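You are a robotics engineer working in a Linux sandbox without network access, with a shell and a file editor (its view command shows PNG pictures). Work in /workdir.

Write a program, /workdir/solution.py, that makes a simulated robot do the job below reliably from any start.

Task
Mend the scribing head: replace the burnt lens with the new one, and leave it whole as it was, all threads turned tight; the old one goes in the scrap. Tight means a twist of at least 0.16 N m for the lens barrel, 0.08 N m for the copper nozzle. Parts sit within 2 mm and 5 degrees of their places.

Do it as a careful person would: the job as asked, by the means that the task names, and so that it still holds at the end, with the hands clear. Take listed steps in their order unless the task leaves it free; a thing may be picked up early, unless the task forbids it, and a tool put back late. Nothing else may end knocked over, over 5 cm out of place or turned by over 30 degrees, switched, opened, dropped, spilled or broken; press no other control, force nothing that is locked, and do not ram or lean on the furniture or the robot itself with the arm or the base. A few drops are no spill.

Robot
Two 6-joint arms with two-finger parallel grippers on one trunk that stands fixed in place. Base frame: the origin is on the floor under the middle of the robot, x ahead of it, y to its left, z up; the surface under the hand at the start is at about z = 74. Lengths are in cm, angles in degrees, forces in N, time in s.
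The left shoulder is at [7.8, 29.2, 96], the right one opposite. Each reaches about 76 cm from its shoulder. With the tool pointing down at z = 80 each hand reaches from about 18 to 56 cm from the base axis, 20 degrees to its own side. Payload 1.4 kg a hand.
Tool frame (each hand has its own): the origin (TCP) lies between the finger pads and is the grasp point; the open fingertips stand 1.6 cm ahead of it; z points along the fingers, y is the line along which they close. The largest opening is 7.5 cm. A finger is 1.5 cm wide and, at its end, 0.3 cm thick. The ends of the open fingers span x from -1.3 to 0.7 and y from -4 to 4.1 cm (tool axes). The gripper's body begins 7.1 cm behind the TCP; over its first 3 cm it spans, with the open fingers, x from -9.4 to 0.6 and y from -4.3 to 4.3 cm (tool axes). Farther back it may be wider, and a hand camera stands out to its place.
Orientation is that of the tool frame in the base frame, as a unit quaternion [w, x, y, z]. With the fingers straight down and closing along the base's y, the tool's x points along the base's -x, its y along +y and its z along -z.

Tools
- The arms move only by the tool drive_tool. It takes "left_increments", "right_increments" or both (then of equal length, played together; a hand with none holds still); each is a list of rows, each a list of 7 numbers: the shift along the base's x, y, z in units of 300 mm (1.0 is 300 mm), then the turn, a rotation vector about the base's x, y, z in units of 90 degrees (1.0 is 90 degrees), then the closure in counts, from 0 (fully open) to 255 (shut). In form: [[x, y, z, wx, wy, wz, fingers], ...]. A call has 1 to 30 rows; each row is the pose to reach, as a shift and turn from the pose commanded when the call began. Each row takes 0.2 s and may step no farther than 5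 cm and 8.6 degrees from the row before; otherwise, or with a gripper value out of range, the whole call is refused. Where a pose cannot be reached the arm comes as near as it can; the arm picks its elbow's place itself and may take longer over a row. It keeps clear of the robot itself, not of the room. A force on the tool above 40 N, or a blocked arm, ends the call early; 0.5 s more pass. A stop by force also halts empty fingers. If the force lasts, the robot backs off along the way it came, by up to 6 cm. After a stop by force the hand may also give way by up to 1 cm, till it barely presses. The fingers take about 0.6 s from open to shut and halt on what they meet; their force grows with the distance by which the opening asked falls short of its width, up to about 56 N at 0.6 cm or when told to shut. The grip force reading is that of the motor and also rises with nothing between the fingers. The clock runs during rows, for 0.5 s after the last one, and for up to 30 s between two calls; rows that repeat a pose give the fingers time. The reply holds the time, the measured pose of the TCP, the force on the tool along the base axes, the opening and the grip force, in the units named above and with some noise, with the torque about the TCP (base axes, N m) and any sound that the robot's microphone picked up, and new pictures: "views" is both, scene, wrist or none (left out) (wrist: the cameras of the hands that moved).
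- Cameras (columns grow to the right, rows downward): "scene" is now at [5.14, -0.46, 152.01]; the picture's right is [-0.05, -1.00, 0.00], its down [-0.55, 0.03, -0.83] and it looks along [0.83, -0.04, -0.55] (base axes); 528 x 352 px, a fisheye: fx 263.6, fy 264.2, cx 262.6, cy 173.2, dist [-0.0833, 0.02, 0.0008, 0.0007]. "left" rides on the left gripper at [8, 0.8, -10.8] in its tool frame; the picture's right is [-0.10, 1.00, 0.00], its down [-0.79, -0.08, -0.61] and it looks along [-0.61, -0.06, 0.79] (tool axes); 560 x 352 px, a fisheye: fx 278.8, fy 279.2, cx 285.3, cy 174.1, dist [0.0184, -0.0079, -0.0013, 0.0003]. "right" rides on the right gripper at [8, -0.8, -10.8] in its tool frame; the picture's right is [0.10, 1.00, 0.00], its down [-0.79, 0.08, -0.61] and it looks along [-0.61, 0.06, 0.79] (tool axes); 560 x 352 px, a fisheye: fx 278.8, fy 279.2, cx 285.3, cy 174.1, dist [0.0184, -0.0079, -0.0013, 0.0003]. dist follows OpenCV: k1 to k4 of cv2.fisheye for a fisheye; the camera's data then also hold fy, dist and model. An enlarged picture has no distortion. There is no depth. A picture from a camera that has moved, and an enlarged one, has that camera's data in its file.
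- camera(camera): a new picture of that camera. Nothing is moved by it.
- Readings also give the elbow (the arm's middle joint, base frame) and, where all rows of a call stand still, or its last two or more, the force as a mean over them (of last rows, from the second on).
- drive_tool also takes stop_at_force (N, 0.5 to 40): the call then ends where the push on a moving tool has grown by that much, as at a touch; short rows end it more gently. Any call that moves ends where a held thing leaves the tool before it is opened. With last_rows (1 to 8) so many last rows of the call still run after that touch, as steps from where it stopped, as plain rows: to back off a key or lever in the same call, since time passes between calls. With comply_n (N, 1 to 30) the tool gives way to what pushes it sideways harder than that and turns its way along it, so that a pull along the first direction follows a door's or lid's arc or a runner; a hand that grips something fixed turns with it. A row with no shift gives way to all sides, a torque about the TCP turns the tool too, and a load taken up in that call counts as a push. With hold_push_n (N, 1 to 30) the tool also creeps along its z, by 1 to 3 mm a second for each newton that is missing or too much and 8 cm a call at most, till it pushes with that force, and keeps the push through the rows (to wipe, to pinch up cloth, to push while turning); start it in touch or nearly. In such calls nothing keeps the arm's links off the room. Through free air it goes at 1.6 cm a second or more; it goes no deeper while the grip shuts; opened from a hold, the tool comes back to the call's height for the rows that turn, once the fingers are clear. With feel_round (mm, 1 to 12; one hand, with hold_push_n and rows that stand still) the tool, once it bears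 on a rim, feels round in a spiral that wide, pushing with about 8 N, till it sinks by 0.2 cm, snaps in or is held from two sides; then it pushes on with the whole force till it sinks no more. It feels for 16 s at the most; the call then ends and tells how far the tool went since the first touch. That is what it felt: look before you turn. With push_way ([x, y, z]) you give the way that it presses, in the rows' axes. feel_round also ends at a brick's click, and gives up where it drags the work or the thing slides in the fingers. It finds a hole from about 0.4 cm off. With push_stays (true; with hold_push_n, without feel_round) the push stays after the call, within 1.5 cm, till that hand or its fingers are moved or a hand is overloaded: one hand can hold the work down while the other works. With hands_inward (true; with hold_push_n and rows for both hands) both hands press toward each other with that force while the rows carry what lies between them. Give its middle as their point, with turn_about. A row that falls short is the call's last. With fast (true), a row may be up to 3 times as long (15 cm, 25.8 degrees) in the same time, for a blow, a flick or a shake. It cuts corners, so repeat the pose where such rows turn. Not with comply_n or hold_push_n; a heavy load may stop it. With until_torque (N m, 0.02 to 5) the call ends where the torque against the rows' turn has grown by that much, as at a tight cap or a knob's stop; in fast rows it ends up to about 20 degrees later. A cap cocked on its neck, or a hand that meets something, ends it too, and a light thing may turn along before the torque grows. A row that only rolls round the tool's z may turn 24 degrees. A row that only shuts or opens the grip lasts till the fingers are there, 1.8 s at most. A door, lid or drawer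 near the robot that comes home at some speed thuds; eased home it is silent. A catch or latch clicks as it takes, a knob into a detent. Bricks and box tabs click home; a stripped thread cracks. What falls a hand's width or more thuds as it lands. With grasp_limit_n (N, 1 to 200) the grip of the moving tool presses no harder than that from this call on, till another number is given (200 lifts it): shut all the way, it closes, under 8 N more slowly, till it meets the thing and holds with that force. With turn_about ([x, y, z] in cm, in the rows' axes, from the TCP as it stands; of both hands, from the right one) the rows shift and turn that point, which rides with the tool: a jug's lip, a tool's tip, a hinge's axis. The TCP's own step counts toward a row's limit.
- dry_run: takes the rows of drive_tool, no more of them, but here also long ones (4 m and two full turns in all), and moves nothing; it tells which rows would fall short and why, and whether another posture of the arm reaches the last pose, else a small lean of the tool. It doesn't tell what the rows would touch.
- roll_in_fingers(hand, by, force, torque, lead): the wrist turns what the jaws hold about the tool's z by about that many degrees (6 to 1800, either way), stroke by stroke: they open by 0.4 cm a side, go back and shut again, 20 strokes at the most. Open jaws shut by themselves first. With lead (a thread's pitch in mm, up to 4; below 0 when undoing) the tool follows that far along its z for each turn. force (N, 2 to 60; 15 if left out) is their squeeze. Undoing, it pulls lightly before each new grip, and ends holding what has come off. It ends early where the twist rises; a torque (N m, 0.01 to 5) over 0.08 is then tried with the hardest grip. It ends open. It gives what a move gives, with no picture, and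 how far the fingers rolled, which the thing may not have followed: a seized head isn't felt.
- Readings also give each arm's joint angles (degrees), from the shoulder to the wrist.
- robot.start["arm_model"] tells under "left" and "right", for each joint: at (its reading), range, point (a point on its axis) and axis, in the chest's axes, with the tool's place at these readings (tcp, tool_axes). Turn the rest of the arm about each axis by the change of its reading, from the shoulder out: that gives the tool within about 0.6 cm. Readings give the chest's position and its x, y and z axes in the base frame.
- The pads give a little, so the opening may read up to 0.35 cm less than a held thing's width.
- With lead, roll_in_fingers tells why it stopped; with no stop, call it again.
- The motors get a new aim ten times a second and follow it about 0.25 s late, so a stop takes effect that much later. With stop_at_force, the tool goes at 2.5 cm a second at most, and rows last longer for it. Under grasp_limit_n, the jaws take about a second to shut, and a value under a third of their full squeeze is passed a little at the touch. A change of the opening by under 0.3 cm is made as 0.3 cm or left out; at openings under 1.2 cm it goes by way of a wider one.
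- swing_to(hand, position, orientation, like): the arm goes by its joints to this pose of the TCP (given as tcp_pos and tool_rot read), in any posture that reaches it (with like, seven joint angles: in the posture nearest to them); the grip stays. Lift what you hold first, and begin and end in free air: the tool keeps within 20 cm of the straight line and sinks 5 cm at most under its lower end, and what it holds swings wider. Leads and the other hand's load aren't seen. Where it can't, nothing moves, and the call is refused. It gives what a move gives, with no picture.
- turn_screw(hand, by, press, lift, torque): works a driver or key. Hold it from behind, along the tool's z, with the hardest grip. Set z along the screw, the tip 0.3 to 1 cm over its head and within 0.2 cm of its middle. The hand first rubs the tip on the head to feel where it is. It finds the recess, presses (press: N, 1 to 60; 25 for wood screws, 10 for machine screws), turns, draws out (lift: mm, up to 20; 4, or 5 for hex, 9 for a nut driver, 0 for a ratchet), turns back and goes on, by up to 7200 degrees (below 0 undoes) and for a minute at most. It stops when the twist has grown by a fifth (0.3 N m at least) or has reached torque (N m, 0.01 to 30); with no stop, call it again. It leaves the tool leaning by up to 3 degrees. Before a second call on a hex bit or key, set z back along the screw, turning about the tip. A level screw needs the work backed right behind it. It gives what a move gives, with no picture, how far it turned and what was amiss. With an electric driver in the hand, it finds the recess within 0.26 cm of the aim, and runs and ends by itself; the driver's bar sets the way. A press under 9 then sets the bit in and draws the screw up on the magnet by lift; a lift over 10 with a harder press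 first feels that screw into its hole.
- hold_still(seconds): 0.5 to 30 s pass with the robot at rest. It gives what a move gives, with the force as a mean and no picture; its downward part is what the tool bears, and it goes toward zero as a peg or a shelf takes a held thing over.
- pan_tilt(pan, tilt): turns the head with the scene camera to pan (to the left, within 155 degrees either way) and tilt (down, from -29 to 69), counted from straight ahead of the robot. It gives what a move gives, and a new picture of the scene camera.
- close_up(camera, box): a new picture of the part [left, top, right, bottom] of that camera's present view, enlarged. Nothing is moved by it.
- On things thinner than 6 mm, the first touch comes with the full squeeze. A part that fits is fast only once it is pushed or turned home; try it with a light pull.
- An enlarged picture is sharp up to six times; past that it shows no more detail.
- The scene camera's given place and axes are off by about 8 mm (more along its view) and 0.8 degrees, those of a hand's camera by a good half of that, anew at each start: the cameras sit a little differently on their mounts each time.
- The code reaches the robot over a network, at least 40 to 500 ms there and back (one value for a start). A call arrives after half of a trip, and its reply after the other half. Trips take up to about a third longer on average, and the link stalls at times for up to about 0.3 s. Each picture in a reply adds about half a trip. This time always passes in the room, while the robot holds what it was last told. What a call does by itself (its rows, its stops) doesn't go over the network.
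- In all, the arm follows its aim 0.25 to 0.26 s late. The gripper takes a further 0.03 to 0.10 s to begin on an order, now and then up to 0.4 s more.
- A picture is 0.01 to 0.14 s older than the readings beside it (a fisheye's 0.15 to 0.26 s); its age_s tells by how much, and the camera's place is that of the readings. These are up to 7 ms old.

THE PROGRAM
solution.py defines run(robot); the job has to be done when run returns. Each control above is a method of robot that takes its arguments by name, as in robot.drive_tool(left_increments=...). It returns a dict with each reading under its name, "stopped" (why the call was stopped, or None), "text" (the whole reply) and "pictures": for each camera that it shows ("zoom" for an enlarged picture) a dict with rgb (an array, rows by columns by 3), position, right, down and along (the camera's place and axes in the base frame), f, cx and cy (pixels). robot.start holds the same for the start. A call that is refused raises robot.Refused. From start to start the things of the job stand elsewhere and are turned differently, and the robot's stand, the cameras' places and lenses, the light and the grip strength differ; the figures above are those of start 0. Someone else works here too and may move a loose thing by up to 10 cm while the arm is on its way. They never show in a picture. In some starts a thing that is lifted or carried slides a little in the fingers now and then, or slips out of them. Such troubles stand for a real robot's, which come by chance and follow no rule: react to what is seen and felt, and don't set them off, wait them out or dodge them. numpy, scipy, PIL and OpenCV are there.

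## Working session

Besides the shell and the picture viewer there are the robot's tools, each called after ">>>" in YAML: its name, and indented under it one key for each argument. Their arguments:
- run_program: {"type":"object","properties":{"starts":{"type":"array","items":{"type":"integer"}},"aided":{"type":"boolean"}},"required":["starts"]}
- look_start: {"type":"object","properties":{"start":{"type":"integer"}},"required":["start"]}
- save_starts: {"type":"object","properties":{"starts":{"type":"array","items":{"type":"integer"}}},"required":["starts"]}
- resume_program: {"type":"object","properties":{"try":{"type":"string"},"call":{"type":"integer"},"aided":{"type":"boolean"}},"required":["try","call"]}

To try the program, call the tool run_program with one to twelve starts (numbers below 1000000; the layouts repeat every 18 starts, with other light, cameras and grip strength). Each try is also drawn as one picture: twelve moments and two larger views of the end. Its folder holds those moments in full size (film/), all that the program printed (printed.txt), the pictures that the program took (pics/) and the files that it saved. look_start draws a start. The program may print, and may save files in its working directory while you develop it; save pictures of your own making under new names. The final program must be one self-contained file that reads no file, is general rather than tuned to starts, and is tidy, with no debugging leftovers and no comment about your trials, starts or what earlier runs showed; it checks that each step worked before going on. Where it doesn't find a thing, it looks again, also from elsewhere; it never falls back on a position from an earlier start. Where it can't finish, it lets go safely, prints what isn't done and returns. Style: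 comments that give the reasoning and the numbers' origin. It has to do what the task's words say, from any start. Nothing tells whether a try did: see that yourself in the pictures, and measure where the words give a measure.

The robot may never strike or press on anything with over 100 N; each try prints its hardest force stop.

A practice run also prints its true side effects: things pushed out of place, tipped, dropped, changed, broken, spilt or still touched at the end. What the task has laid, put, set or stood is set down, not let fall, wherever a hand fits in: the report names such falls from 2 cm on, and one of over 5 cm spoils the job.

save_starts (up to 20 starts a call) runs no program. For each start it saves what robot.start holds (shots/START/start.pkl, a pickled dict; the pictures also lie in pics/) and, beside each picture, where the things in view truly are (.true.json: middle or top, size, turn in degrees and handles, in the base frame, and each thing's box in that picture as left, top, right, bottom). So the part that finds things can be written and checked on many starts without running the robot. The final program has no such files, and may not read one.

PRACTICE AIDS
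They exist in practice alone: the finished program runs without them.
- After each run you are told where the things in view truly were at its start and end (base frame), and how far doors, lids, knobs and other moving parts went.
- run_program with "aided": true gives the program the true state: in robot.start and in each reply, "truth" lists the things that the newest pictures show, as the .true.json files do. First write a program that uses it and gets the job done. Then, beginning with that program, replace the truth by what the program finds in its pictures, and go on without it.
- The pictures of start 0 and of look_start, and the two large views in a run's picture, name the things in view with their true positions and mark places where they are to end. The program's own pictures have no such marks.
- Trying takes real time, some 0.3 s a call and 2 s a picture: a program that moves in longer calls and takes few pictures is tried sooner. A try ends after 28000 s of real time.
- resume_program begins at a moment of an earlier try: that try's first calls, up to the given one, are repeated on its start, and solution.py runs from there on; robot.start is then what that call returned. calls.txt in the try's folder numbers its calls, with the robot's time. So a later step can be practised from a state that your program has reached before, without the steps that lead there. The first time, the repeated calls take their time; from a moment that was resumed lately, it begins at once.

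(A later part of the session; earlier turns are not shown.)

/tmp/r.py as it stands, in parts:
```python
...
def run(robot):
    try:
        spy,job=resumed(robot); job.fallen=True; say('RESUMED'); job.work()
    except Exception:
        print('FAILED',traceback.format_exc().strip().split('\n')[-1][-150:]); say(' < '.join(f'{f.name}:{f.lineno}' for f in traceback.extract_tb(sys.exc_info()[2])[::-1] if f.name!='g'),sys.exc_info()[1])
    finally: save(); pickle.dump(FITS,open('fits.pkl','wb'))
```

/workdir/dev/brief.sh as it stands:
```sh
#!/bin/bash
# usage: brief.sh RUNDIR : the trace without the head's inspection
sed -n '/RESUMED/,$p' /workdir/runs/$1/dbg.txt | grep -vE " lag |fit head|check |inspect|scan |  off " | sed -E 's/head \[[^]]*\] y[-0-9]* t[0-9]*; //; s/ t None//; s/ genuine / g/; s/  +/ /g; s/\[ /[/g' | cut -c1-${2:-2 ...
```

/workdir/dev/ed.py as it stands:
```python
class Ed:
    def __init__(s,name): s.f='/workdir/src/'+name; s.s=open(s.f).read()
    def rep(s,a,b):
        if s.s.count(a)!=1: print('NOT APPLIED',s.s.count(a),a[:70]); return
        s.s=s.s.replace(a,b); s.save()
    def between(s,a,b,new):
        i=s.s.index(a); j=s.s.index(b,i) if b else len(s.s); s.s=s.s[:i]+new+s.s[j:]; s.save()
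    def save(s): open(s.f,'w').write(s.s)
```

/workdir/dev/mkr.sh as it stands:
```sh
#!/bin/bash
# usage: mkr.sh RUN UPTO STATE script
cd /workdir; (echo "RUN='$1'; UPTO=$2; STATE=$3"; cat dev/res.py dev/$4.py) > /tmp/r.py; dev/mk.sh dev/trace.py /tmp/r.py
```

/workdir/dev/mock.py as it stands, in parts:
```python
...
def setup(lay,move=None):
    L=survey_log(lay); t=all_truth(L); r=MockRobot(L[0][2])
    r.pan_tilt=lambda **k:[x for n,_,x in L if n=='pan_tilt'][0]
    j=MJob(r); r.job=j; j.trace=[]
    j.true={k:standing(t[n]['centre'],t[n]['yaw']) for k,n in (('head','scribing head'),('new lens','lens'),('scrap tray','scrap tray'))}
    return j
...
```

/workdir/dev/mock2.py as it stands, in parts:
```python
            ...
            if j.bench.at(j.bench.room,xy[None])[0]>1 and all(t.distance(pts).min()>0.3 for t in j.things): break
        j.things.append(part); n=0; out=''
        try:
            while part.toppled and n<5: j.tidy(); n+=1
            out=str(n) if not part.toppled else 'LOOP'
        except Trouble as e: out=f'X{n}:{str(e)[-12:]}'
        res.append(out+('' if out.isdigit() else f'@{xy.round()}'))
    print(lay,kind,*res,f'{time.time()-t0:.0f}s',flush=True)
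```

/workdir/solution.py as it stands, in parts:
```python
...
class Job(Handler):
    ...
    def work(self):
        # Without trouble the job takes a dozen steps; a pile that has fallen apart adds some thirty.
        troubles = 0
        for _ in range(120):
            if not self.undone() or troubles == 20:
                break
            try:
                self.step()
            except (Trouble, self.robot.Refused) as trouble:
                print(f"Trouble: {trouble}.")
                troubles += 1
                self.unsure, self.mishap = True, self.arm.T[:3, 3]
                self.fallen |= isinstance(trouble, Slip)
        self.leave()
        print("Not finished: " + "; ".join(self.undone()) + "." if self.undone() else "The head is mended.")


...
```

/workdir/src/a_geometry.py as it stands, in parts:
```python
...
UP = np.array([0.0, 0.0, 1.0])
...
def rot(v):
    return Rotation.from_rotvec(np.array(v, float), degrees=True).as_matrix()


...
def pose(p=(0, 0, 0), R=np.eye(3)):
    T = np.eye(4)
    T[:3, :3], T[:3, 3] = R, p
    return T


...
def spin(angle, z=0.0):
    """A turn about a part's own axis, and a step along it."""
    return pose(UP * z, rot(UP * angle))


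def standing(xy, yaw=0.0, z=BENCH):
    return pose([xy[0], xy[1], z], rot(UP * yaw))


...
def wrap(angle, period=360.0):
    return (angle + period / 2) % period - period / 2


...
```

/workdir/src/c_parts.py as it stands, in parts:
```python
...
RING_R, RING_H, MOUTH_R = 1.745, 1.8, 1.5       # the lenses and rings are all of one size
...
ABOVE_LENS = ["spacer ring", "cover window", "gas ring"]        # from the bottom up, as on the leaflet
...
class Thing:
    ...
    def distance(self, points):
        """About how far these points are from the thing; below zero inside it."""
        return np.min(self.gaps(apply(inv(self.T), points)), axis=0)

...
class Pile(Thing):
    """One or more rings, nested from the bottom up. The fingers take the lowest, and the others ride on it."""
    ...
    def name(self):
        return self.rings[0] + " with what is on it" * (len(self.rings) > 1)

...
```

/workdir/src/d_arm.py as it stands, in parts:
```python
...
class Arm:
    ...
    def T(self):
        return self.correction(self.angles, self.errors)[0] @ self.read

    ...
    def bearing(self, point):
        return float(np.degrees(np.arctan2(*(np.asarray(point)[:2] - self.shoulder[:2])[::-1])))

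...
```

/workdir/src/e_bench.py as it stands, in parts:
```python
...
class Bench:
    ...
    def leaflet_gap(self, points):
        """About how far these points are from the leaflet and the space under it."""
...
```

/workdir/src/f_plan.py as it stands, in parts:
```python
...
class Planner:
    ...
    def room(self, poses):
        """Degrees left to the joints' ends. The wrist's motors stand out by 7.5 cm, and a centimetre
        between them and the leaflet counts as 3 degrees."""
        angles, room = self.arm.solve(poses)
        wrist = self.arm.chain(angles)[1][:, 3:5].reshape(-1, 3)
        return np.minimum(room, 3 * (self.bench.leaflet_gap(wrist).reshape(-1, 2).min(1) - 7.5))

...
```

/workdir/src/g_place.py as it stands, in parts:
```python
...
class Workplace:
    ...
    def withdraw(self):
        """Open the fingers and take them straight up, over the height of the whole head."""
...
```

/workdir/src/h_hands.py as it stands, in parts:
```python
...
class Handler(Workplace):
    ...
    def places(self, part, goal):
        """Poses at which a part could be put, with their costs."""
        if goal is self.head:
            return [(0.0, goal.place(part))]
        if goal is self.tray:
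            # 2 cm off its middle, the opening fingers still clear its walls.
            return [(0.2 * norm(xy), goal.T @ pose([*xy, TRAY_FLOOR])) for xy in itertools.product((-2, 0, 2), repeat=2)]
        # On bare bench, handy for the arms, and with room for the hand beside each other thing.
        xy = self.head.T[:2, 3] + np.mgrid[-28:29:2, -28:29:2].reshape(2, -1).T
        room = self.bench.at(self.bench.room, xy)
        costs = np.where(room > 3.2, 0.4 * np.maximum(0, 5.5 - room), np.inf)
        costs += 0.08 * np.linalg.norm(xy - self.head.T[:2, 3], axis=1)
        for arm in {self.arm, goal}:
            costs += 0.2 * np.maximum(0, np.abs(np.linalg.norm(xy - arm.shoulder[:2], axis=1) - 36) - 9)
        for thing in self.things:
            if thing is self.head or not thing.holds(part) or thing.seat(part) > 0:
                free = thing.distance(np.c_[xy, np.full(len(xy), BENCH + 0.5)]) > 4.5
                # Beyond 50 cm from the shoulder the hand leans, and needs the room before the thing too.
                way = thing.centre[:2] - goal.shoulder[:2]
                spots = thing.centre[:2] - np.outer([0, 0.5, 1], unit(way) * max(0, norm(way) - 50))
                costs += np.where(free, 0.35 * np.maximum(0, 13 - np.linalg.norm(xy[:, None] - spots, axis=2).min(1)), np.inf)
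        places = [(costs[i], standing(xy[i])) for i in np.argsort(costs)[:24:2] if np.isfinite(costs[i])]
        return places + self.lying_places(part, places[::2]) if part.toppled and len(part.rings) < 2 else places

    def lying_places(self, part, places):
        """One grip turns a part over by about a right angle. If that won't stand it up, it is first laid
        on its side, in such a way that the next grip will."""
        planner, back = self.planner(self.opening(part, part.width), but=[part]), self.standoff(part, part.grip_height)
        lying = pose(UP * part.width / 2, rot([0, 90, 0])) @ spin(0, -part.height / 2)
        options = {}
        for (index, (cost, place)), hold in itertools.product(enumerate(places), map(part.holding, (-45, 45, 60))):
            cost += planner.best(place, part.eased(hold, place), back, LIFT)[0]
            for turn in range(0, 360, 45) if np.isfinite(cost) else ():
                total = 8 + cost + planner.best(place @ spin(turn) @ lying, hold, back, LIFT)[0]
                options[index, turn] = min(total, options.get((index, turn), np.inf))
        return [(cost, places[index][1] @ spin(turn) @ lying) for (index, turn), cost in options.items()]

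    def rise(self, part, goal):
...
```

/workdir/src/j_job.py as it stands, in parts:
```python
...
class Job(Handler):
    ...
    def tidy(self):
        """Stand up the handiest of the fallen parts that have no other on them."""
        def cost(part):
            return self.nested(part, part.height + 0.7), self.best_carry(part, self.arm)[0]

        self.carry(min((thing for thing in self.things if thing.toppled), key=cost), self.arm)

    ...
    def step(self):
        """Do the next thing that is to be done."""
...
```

```bash
cd /workdir/dev; python3 - <<'E'
s=open('mock2.py').read()
s=s.replace("        j.things.append(part); n=0; out=''","""        j.things.append(part); n=0; out=''
        a=j.arm; info=f"[{' '.join(f'{t.name[:4]} {t.distance(pts).min():.1f}' for t in j.things if t is not part and t.distance(pts).min()<8)} leaf {j.bench.leaflet_gap(pts).min():.0f} dist {a.distance(xy):.0f} axis {wrap(np.degrees(np.arctan2(part.T[1,2],part.T[0,2]))-a.bearing(xy)):.0f}]"
        if len(sys.argv)==3 and trial!=int(os.environ.get('TR',trial)): continue""")
s=s.replace("f'@{xy.round()}'","f'@{xy.round()}{info}'")
open('mock2.py','w').write(s)
E
export OMP_NUM_THREADS=1; (TR=2 python3 mock2.py ring 2;  TR=0 python3 mock2.py ring 3) & (TR=1 python3 mock2.py ring 4; TR=2 python3 mock2.py ring 13) ; wait
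```

```text
4 ring X0:out of reach@[ 47. -36.][ leaf 0 dist 41 axis -17] 35s
2 ring LOOP@[ 37. -23.][head 0.8 new  7.0 leaf 14 dist 32 axis 139] 78s
13 ring X1:out of reach@[43.  1.][head 2.4 barr 7.1 leaf 4 dist 47 axis -170] 37s
3 ring X4:out of reach@[ 42. -12.][head 0.6 barr 3.1 leaf 15 dist 40 axis 130] 83s
```

```bash
cd /workdir/dev; export OMP_NUM_THREADS=1; (timeout 570 python3 mock2.py barrel 0 1 2 3 4 5 6 7 8 9 10 11 12 > /tmp/a.txt 2>&1 &  timeout 570 python3 mock2.py inv 1 5 8 9 12 15 17 >/tmp/b.txt 2>&1; wait); cat /tmp/a.txt /tmp/b.txt | cut -c1-260
```

```text
0 barrel 2 1 1 118s
1 barrel 1 2 1 83s
2 barrel 1 2 1 56s
3 barrel X2:out of reach@[ 42. -12.][head 0.6 scra 7.3 new  7.2 leaf 12 dist 40 axis 130] 1 1 122s
4 barrel 1 X0:out of reach@[ 47. -36.][ leaf -1 dist 41 axis -17] 1 65s
1 inv X0:out of reach@[36.  1.][head 2.4 scra 6.1 leaf 14 dist 43 axis -84] 3 3 139s
5 inv X1:out of reach@[21. 23.][head 7.1 scra 4.7 new  7.6 leaf 14 dist 17 axis -102] 3 X2:out of reach@[33. 16.][head 3.3 new  3.6 leaf 11 dist 31 axis 19] 134s
8 inv 2 2 2 198s
```

```bash
cd /workdir/dev; cat > /tmp/e.py <<'E'
import sys; sys.path.insert(0,'/workdir/dev')
from ed import Ed
e=Ed('h_hands.py')
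e.rep("self.lying_places(part, places[::2])","self.halfway_places(part, places[::2])")
e.rep('''    def lying_places(self, part, places):
        """One grip turns a part over by about a right angle. If that won't stand it up, it is first laid
        on its side, in such a way that the next grip will."""''','''    def halfway_places(self, part, places):
        """One grip turns a part over by about a right angle. If that won't stand it up, it is first laid
        on its side, in such a way that the next grip will; at worst it is only moved to where there is room."""''')
e.rep('''        return [(cost, places[index][1] @ spin(turn) @ lying) for (index, turn), cost in options.items()]
''','''        inverted = [(20 + cost, place @ spin(0, part.height) @ pose(R=rot([180, 0, 0]))) for cost, place in places if part.rings]
        return [(cost, places[index][1] @ spin(turn) @ lying) for (index, turn), cost in options.items()] + inverted
''')
E
python3 /tmp/e.py; ./mkr.sh 020_start77 119 1 r4; export OMP_NUM_THREADS=1; (timeout 400 python3 mock2.py inv 5 > /tmp/a.txt 2>&1 &  timeout 400 python3 mock2.py inv 1 >/tmp/b.txt 2>&1; wait); cat /tmp/a.txt /tmp/b.txt | cut -c1-260
```

```text
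(no output)
```

```bash
cd /workdir/dev; export OMP_NUM_THREADS=1; cat > m9.py <<'E'
from mock import *
import cProfile,pstats
j=setup(1)
for i in range(4): j.step()
j.head.rings=[]; j.withdraw()
part=Pile([ABOVE_LENS[1]]); part.toppled=True; part.T=standing((36,1))@pose(UP*RING_H,rot([180,0,0])); j.things.append(part)
def go():
    for n in range(3):
        t0=time.time(); j.tidy(); print(part.T[:3,3],part.T[:3,2],time.time()-t0,flush=True)
        if not part.toppled: break
cProfile.run('go()','/tmp/p'); pstats.Stats('/tmp/p').sort_stats('cumtime').print_stats(22)
E
timeout 500 python3 m9.py 2>&1 | cut -c1-150 | grep -v "^$" | head -40
```

```text
[ 45.2 -10.2  75.8] [ 0. -0. -1.] 36.96634650230408
[ 45.2 -10.2  75.8] [ 0. -0. -1.] 25.946200370788574
[ 45.2 -10.2  75.8] [ 0. -0. -1.] 19.96058416366577
Fri Dec 25 18:47:02 2026    /tmp/p
         17999773 function calls (17998927 primitive calls) in 82.875 seconds
   Ordered by: cumulative time
   List reduced from 317 to 22 due to restriction <22>
   ncalls  tottime  percall  cumtime  percall filename:lineno(function)
        1    0.000    0.000   82.875   82.875 {built-in method builtins.exec}
        1    0.000    0.000   82.875   82.875 <string>:1(<module>)
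        1    0.000    0.000   82.875   82.875 /workdir/dev/m9.py:7(go)
        3    0.000    0.000   82.873   27.624 /workdir/src/j_job.py:53(tidy)
     7717    0.052    0.000   78.985    0.010 /workdir/src/f_plan.py:54(best)
     7717    1.521    0.000   78.843    0.010 /workdir/src/f_plan.py:39(costs)
       15    0.015    0.001   75.221    5.015 /workdir/src/h_hands.py:117(best_grip)
        6    0.001    0.000   57.896    9.649 /workdir/src/h_hands.py:132(best_carry)
        3    0.000    0.000   53.819   17.940 /workdir/src/h_hands.py:313(carry)
     1411    0.042    0.000   41.798    0.030 /workdir/src/f_plan.py:32(room)
     1459    3.309    0.002   41.691    0.029 /workdir/src/d_arm.py:91(solve)
      170    0.043    0.000   39.426    0.232 /workdir/src/h_hands.py:103(best_place)
       18    0.010    0.001   35.776    1.988 /workdir/src/h_hands.py:61(places)
       18    0.072    0.004   35.711    1.984 /workdir/src/h_hands.py:85(halfway_places)
2550/1722    0.003    0.000   29.057    0.017 {built-in method builtins.min}
        3    0.000    0.000   29.055    9.685 /workdir/src/j_job.py:55(cost)
   208377    6.223    0.000   21.274    0.000 /workdir/src/a_geometry.py:115(held_at)
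        3    0.000    0.000   18.051    6.017 /workdir/src/h_hands.py:154(pick)
        3    0.000    0.000   17.851    5.950 /workdir/src/h_hands.py:29(reach_for)
        3    0.000    0.000   17.325    5.775 /workdir/src/h_hands.py:158(choose)
    24893    7.572    0.000   14.567    0.001 /workdir/src/d_arm.py:61(chain)
     3666    0.614    0.000   12.533    0.003 /workdir/src/f_plan.py:23(clearance)
```

```bash
cd /workdir/dev; export OMP_NUM_THREADS=1; sed -i 's/inverted = \[(20 + cost/inverted = [(50 + cost/' ../src/h_hands.py; timeout 500 python3 m9.py 2>&1 | cut -c1-150 | grep -v "^$" | head -3; sed -i 's/for _ in range(120):/for _ in range(STEPS):/' /dev/null; ./mkr.sh 020_start82 87 1 r4; sed -i 's/for _ in range(120):/for _ in range(40):/; s/troubles == 20/troubles == 10/' ../solution.py
```

```text
[ 45.2 -10.2  75.8] [ 0. -0. -1.] 35.67783713340759
[ 45.2 -10.2  75.8] [ 0. -0. -1.] 22.954833984375
[ 45.2 -10.2  75.8] [ 0. -0. -1.] 28.410700798034668
sed: couldn't edit /dev/null: not a regular file
```

>>> resume_program:
  try: "020_start82"
  call: 87
  aided: true

```text
start 82: the program ran to its end; ended at 1141 s after 230 calls; force stops 0; side effects: none; picture: runs/031_start82/film.png
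truly, at the start (base frame, cm): scribing head middle [36.2, -5.1, 76.6], turned -114.0 degrees; lens middle [23.3, -7.0, 74.9], turned 128.0 degrees; lens barrel middle [36.2, -5.1, 82.7], turned -114.0 degrees; copper nozzle middle [36.2, -5.1, 87.5], turned -114.0 degrees; scrap top [37.0, 13.3, 74.4], turned 74.0 degrees; lens coaster middle [38.5, -16.0, 74.3], turned -90.0 degrees; scrap tray middle [37.0, 13.3, 75.1], turned -106.0 degrees; leaflet middle [54.4, -5.1, 88.3], turned -88.0 degrees
truly, at the end (base frame, cm): scribing head middle [36.3, -5.0, 76.6], turned -114.0 degrees; lens middle [19.3, -7.0, 74.9], turned 140.0 degrees; spacer ring middle [27.9, 8.5, 74.9], turned -82.0 degrees; cover window middle [26.6, 5.4, 75.4], turned -58.0 degrees; gas ring middle [44.4, 23.5, 74.9], turned -53.0 degrees; lens barrel middle [25.2, -9.0, 76.3], turned 5.0 degrees; copper nozzle middle [25.6, -13.7, 76.3], turned 5.0 degrees; burnt lens middle [34.0, -11.4, 75.7], turned -29.0 degrees; scrap top [37.0, 13.3, 74.4], turned 74.0 degrees; red hose plug middle [30.3, 46.8, 74.7], turned -180.0 degrees; green hose plug middle [26.1, 48.3, 74.7], turned -180.0 degrees; lens coaster middle [38.5, -16.0, 74.3], turned -90.0 degrees; scrap tray middle [37.0, 13.3, 75.1], turned -106.0 degrees; leaflet middle [54.4, -5.1, 88.3], turned -88.0 degrees
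Trouble: the new lens is not where or as it was.
Trouble: the new lens is out of reach.
Trouble: the gas ring is not where or as it was.
Trouble: the gas ring is not where or as it was.
Trouble: the gas ring is out of reach.
Trouble: the gas ring is not where or as it was.
Trouble: the gas ring is not where or as it was.
Trouble: the gas ring is not where or as it was.
Trouble: the barrel is out of reach.
Trouble: the barrel is out of reach.
Not finished: the new lens is not in the head; the head is not whole; the threads are not tight; the burnt lens has not been seen in the scrap.
```

```bash
cd /workdir; dev/brief.sh 031_start82 | grep -vE "squeeze" | awk '/TRUE/{t=$0; sub(/^ *[0-9]+ /,"",t); if(t==p) next; p=t} {print}' | cut -c1-215 | head -90
```

```text
 15 RESUMED
 17 route 2 to [29.86 -9.37 91.97] hd 31 lean 15 clear 3.9
 19 TRUE lens [23.2, -6.9, 74.9] y127 t0; spacer [33.3, -12.9, 75.7] y-21 t90; cover [32.7, -14.2, 75.7] y-20 t90; gas [32.3, -15.6, 75.8] y-19 t90; barrel [27.2, -8.3, 76.3] y-38 t90; burnt [34.0, -11.4, 75.7] y-29
 19 find_missing 
 22 spot barrel 0 [48.7 -20.5 81.4] axis [-0.81 0.29 0.5 ] toppled True
 34 spot burnt lens 1 [33.8 -11.9 75.6] axis [-0.52 -0.85 0.06] toppled True
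 35 spot cover window 1 [32.4 -15.1 75.7] axis [0.35 0.94 -0.02] toppled True
 38 spot spacer ring 1 [33. -13.4 75.9] axis [-0.4 -0.92 0.05] toppled True
 38 route 12 to [28.75 -7.28 92. ] hd -49 lean 5 clear 8.6
 41 spot gas ring 1 [32.2 -15.9 75.5] axis [-0.34 -0.94 -0.01] toppled True
 43 route 11 to [27.06 -17.54 92. ] hd 31 lean 5 clear 5.3
 47 spot new lens 1 [23.1 -7.3 75. ] axis [0. 0.03 1. ] toppled True
 47 pick new lens
 48 route 6 to [23.78 -6.25 79.91] hd 53 lean 16 clear 2.4
 50 fit new lens 0.69 d [-0.2 0.19 2.11 -174.89 1.2 -2.65] at [22.87 -7.13 76.21] gTrue
 50 route 22 to [24.42 -10.34 78.06] hd 117 lean 55 clear 1.4
 52 fit new lens 0.00 d [0. 0. 0. 0. 0. 0.] at [22.87 -7.13 76.21] gFalse
 52 !! the new lens is not where or as it was
 54 route 16 to [30.04 -9.24 91.98] hd 31 lean 15 clear 4.5
 56 TRUE lens [21.0, -6.8, 74.9] y141 t0; spacer [33.3, -12.9, 75.7] y-21 t90; cover [32.7, -14.2, 75.7] y-20 t90; gas [32.3, -15.6, 75.8] y-19 t90; barrel [25.1, -8.2, 76.3] y6 t90; burnt [34.0, -11.4, 75.7] y-29 t
 56 find_missing 
 57 route 11 to [18.95 -4.74 92. ] hd -42 lean 5 clear 4.2
 62 route 11 to [18.65 -15.13 92. ] hd 38 lean 5 clear 0.8
 66 spot new lens 1 [20.9 -7.1 75.1] axis [0.02 0.01 1. ] toppled True
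 66 pick new lens
 67 route 14 to [22.32 -8.08 79.86] hd -39 lean 23 clear 1.6
 69 fit new lens 0.75 d [-0.06 0.56 -0.19 11.19 17.29 -177.66] at [20.86 -6.52 74.01] gTrue
 69 route 11 to [22.1 -5.84 79.59] hd 43 lean 24 clear 1.6
 71 fit new lens 0.78 d [-0.25 -0.03 0.04 2.33 1.93 0.75] at [20.61 -6.56 74.05] gTrue
 73 fit new lens 0.74 d [-1.15 -0.43 -0.51 -0.08 -0.97 -0.25] at [19.46 -6.99 73.54] gTrue
 74 route 1 to [20.95 -6.72 79.09] hd 38 lean 24 clear 1.3
 76 fit new lens 0.89 d [-0.64 -0.08 0.44 -10.47 32.82 -176.37] at [18.81 -7.07 73.97] gTrue
 76 route 2 to [21.08 -7.05 79.48] hd 35 lean 26 clear 1.3
 78 fit new lens 0.81 d [-0.1 0.19 -0.1 3.72 2.05 -0.7 ] at [18.71 -6.88 73.88] gTrue
 80 fit new lens 0.82 d [-0.47 0.11 -0.97 6.37 -1.4 -2.05] at [18.24 -6.77 72.91] gTrue
 81 !! the new lens is out of reach
 83 route 6 to [30.08 -9.3 91.98] hd 31 lean 15 clear 4.5
 85 TRUE lens [19.3, -7.0, 74.9] y140 t0; spacer [33.3, -12.9, 75.7] y-21 t90; cover [32.7, -14.2, 75.7] y-20 t90; gas [32.3, -15.6, 75.8] y-19 t90; barrel [25.2, -9.0, 76.3] y5 t90; burnt [34.0, -11.4, 75.7] y-29 t
 85 pick gas ring
 86 route 10 to [30.74 -19.89 78.18] hd 70 lean 53 clear 1.8
 88 fit gas ring 0.64 d [-0.5 0.11 -0.3 -43.99 -172.2 28.27] at [31.96 -14.96 75.25] gTrue
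 88 route 2 to [31.2 -20.09 78.18] hd 81 lean 57 clear 2.1
 90 fit gas ring 0.76 d [-0.12 -0.46 0.17 3.04 2.2 7.87] at [31.84 -15.43 75.42] gTrue
 90 route 2 to [31.8 -20.43 78.57] hd 90 lean 52 clear 1.8
 92 fit gas ring 0.00 d [0. 0. 0. 0. 0. 0.] at [31.84 -15.43 75.42] gFalse
 92 !! the gas ring is not where or as it was
 94 route 13 to [30.08 -9.32 92.01] hd 31 lean 15 clear 4.7
 96 find_missing 
 97 route 14 to [28.66 -12.94 92. ] hd -68 lean 5 clear 7.5
 100 spot gas ring 1 [32.2 -15.9 75.6] axis [-0.34 -0.94 -0.01] toppled True
 100 pick gas ring
 101 route 32 to [30.8 -19.89 78.24] hd 70 lean 53 clear 1.8
 104 fit gas ring 0.61 d [-0.58 0.02 -0.34 -41.26 -172.72 26.94] at [31.95 -15.04 75.28] gTrue
 104 route 3 to [31.31 -20.22 78.15] hd 83 lean 57 clear 1.9
 106 fit gas ring 0.69 d [-0.11 -0.03 0.05 1.7 1.97 6.72] at [31.83 -15.07 75.34] gTrue
 108 fit gas ring 0.36 d [-0.13 -0.16 0.19 10.58 2.42 8.05] at [31.7 -15.23 75.52] gFalse
 109 route 42 to [31.7 -19.66 78.95] hd -88 lean 44 clear 1.6
 112 fit gas ring 0.00 d [0. 0. 0. 0. 0. 0.] at [31.83 -15.07 75.34] gTrue
 112 !! the gas ring is not where or as it was
 114 route 23 to [29.98 -9.19 91.99] hd 31 lean 15 clear 3.7
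 116 find_missing 
 117 route 13 to [27.47 -12.84 92. ] hd -58 lean 5 clear 6.8
 120 spot gas ring 1 [32.3 -16. 75.6] axis [-0.34 -0.94 -0.01] toppled True
 120 pick gas ring
 121 route 31 to [30.83 -19.94 78.22] hd 70 lean 53 clear 1.4
 124 fit gas ring 0.62 d [-0.53 0.11 -0.35 -44.38 -172.38 26.72] at [32.03 -15. 75.27] gTrue
 124 route 2 to [31.24 -20.16 78.14] hd 81 lean 57 clear 2.1
 126 fit gas ring 0.72 d [-0.16 0.21 0.01 1.51 1.35 4.88] at [31.87 -14.79 75.28] gTrue
 128 fit gas ring 0.29 d [-0.28 0.55 0.06 -5.26 1.75 4.74] at [31.59 -14.25 75.34] gFalse
 129 !! the gas ring is out of reach
 131 route 13 to [29.96 -9.17 92.01] hd 31 lean 15 clear 4.7
 133 route 11 to [28.57 -38.22 101. ] hd -20 lean 0 clear 4.1
 134 calibrate head t 705.8
 134 route 14 to [31.46 0.11 91.99] hd -50 lean 15 clear 4.6
 136 fingers True [-0.07 0.03 -0.2 ]
 137 learn 0.81 0 pred [-2.46 1.31 -0.65 1.38 3.66 0.75] at [34.75 -5.38 74. ] trust [1.]
 137 route 10 to [27.98 -7.99 91.97] hd 21 lean 15 clear 8.4
 139 learn 0.89 0 pred [0.01 -0.21 -0.22 -0.17 0.45 -0.2 ] at [34.88 -5.75 74.03] trust [0.98 0.98]
 139 route 19 to [38.84 0.33 91.97] hd -123 lean 15 clear 8.8
 141 learn 0.84 0 pred [0.01 0.03 0.14 -0.13 -0.1 -0.1 ] at [35.01 -5.46 73.86] trust [0.98 0.92 0.92]
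 141 route 11 to [30.58 -0.04 92. ] hd -51 lean 0 clear 8.8
 143 learn 0.79 0 pred [0.06 -0.08 -0.01 -0.11 -0.06 -0.04] at [34.82 -5.48 74.04] trust [0.98 0.93 0.85 0.9 ]
 143 pick gas ring
 144 route 8 to [30.58 -14.69 79.81] hd -94 lean 16 clear 1.6
 146 fit gas ring 1.00 d [0.34 -0.64 0.74 13.14 -5.45 -15.6 ] at [30.91 -15.52 76.02] gTrue
 146 route 3 to [31.04 -15.15 80.25] hd -110 lean 18 clear 1.7
 148 fit gas ring 1.00 d [0.22 0.13 -0.05 0.07 0. 0.59] at [31.13 -15.39 75.97] gTrue
 150 fit gas ring 0.82 d [-0.26 -0.18 0.06 0.16 -0.05 0.35] at [30.86 -15.57 76.03] gTrue
 156 set_down gas ring t 753.2
 156 route 15 to [26.86 2.77 78.73] hd -90 lean 15 clear 1.3
```

View /workdir/runs/031_start82/film.png

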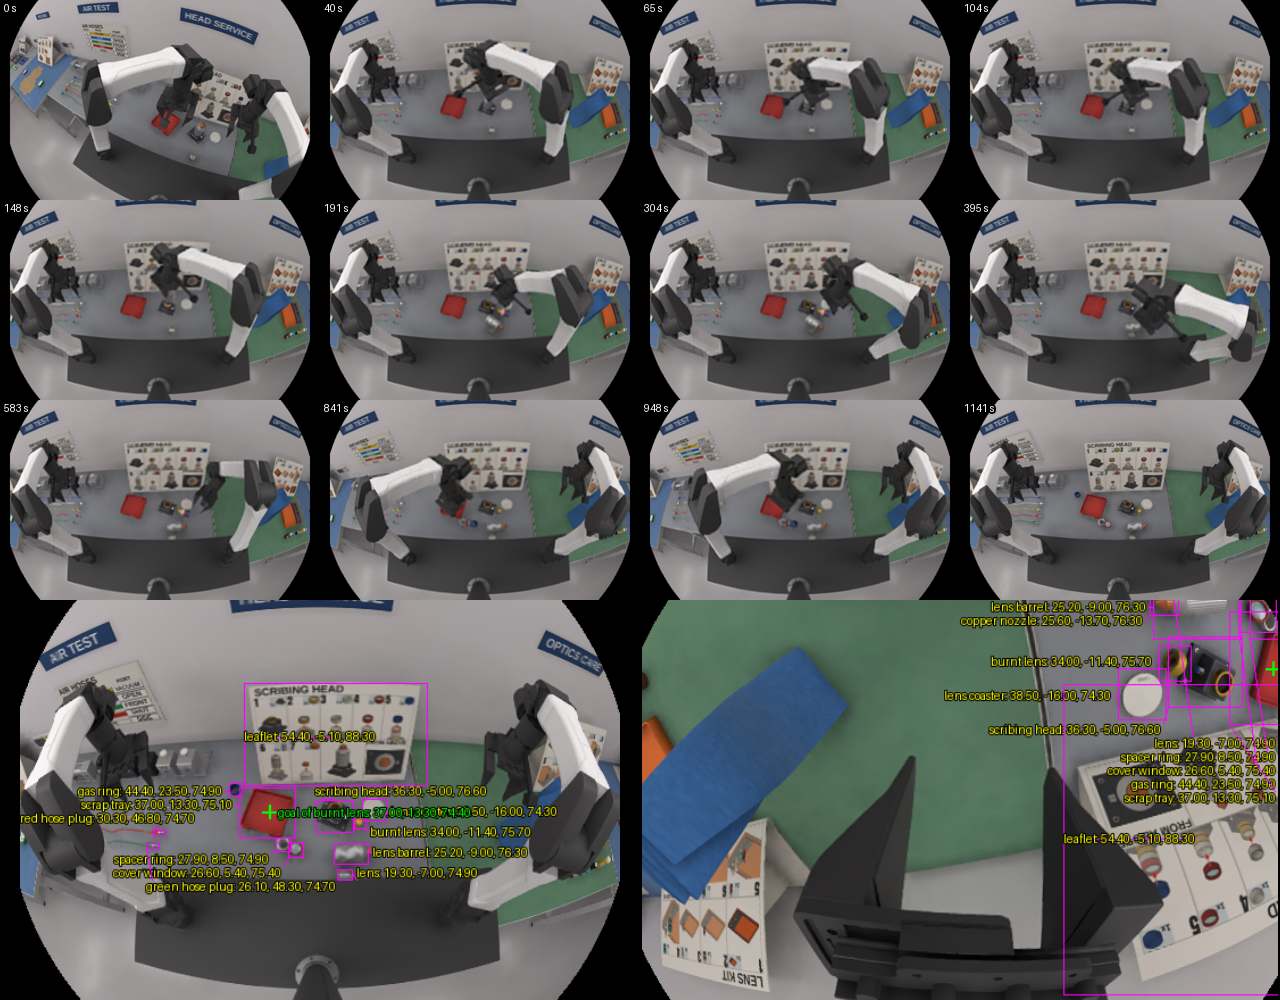

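```bash
cd /workdir; ls; wc -l src/*.py; ls runs | tail -5
```

```text
dev
pics
runs
shots
solution.py
src
src_v1
src_v2
src_v3
start0
   131 src/a_geometry.py
   235 src/b_view.py
   467 src/c_parts.py
   277 src/d_arm.py
    67 src/e_bench.py
    99 src/f_plan.py
   221 src/g_place.py
   324 src/h_hands.py
    89 src/i_wrench.py
   212 src/j_job.py
     2 src/z_run.py
  2124 total
027_start96
028_start96
029_start73
030_start77
031_start82
```

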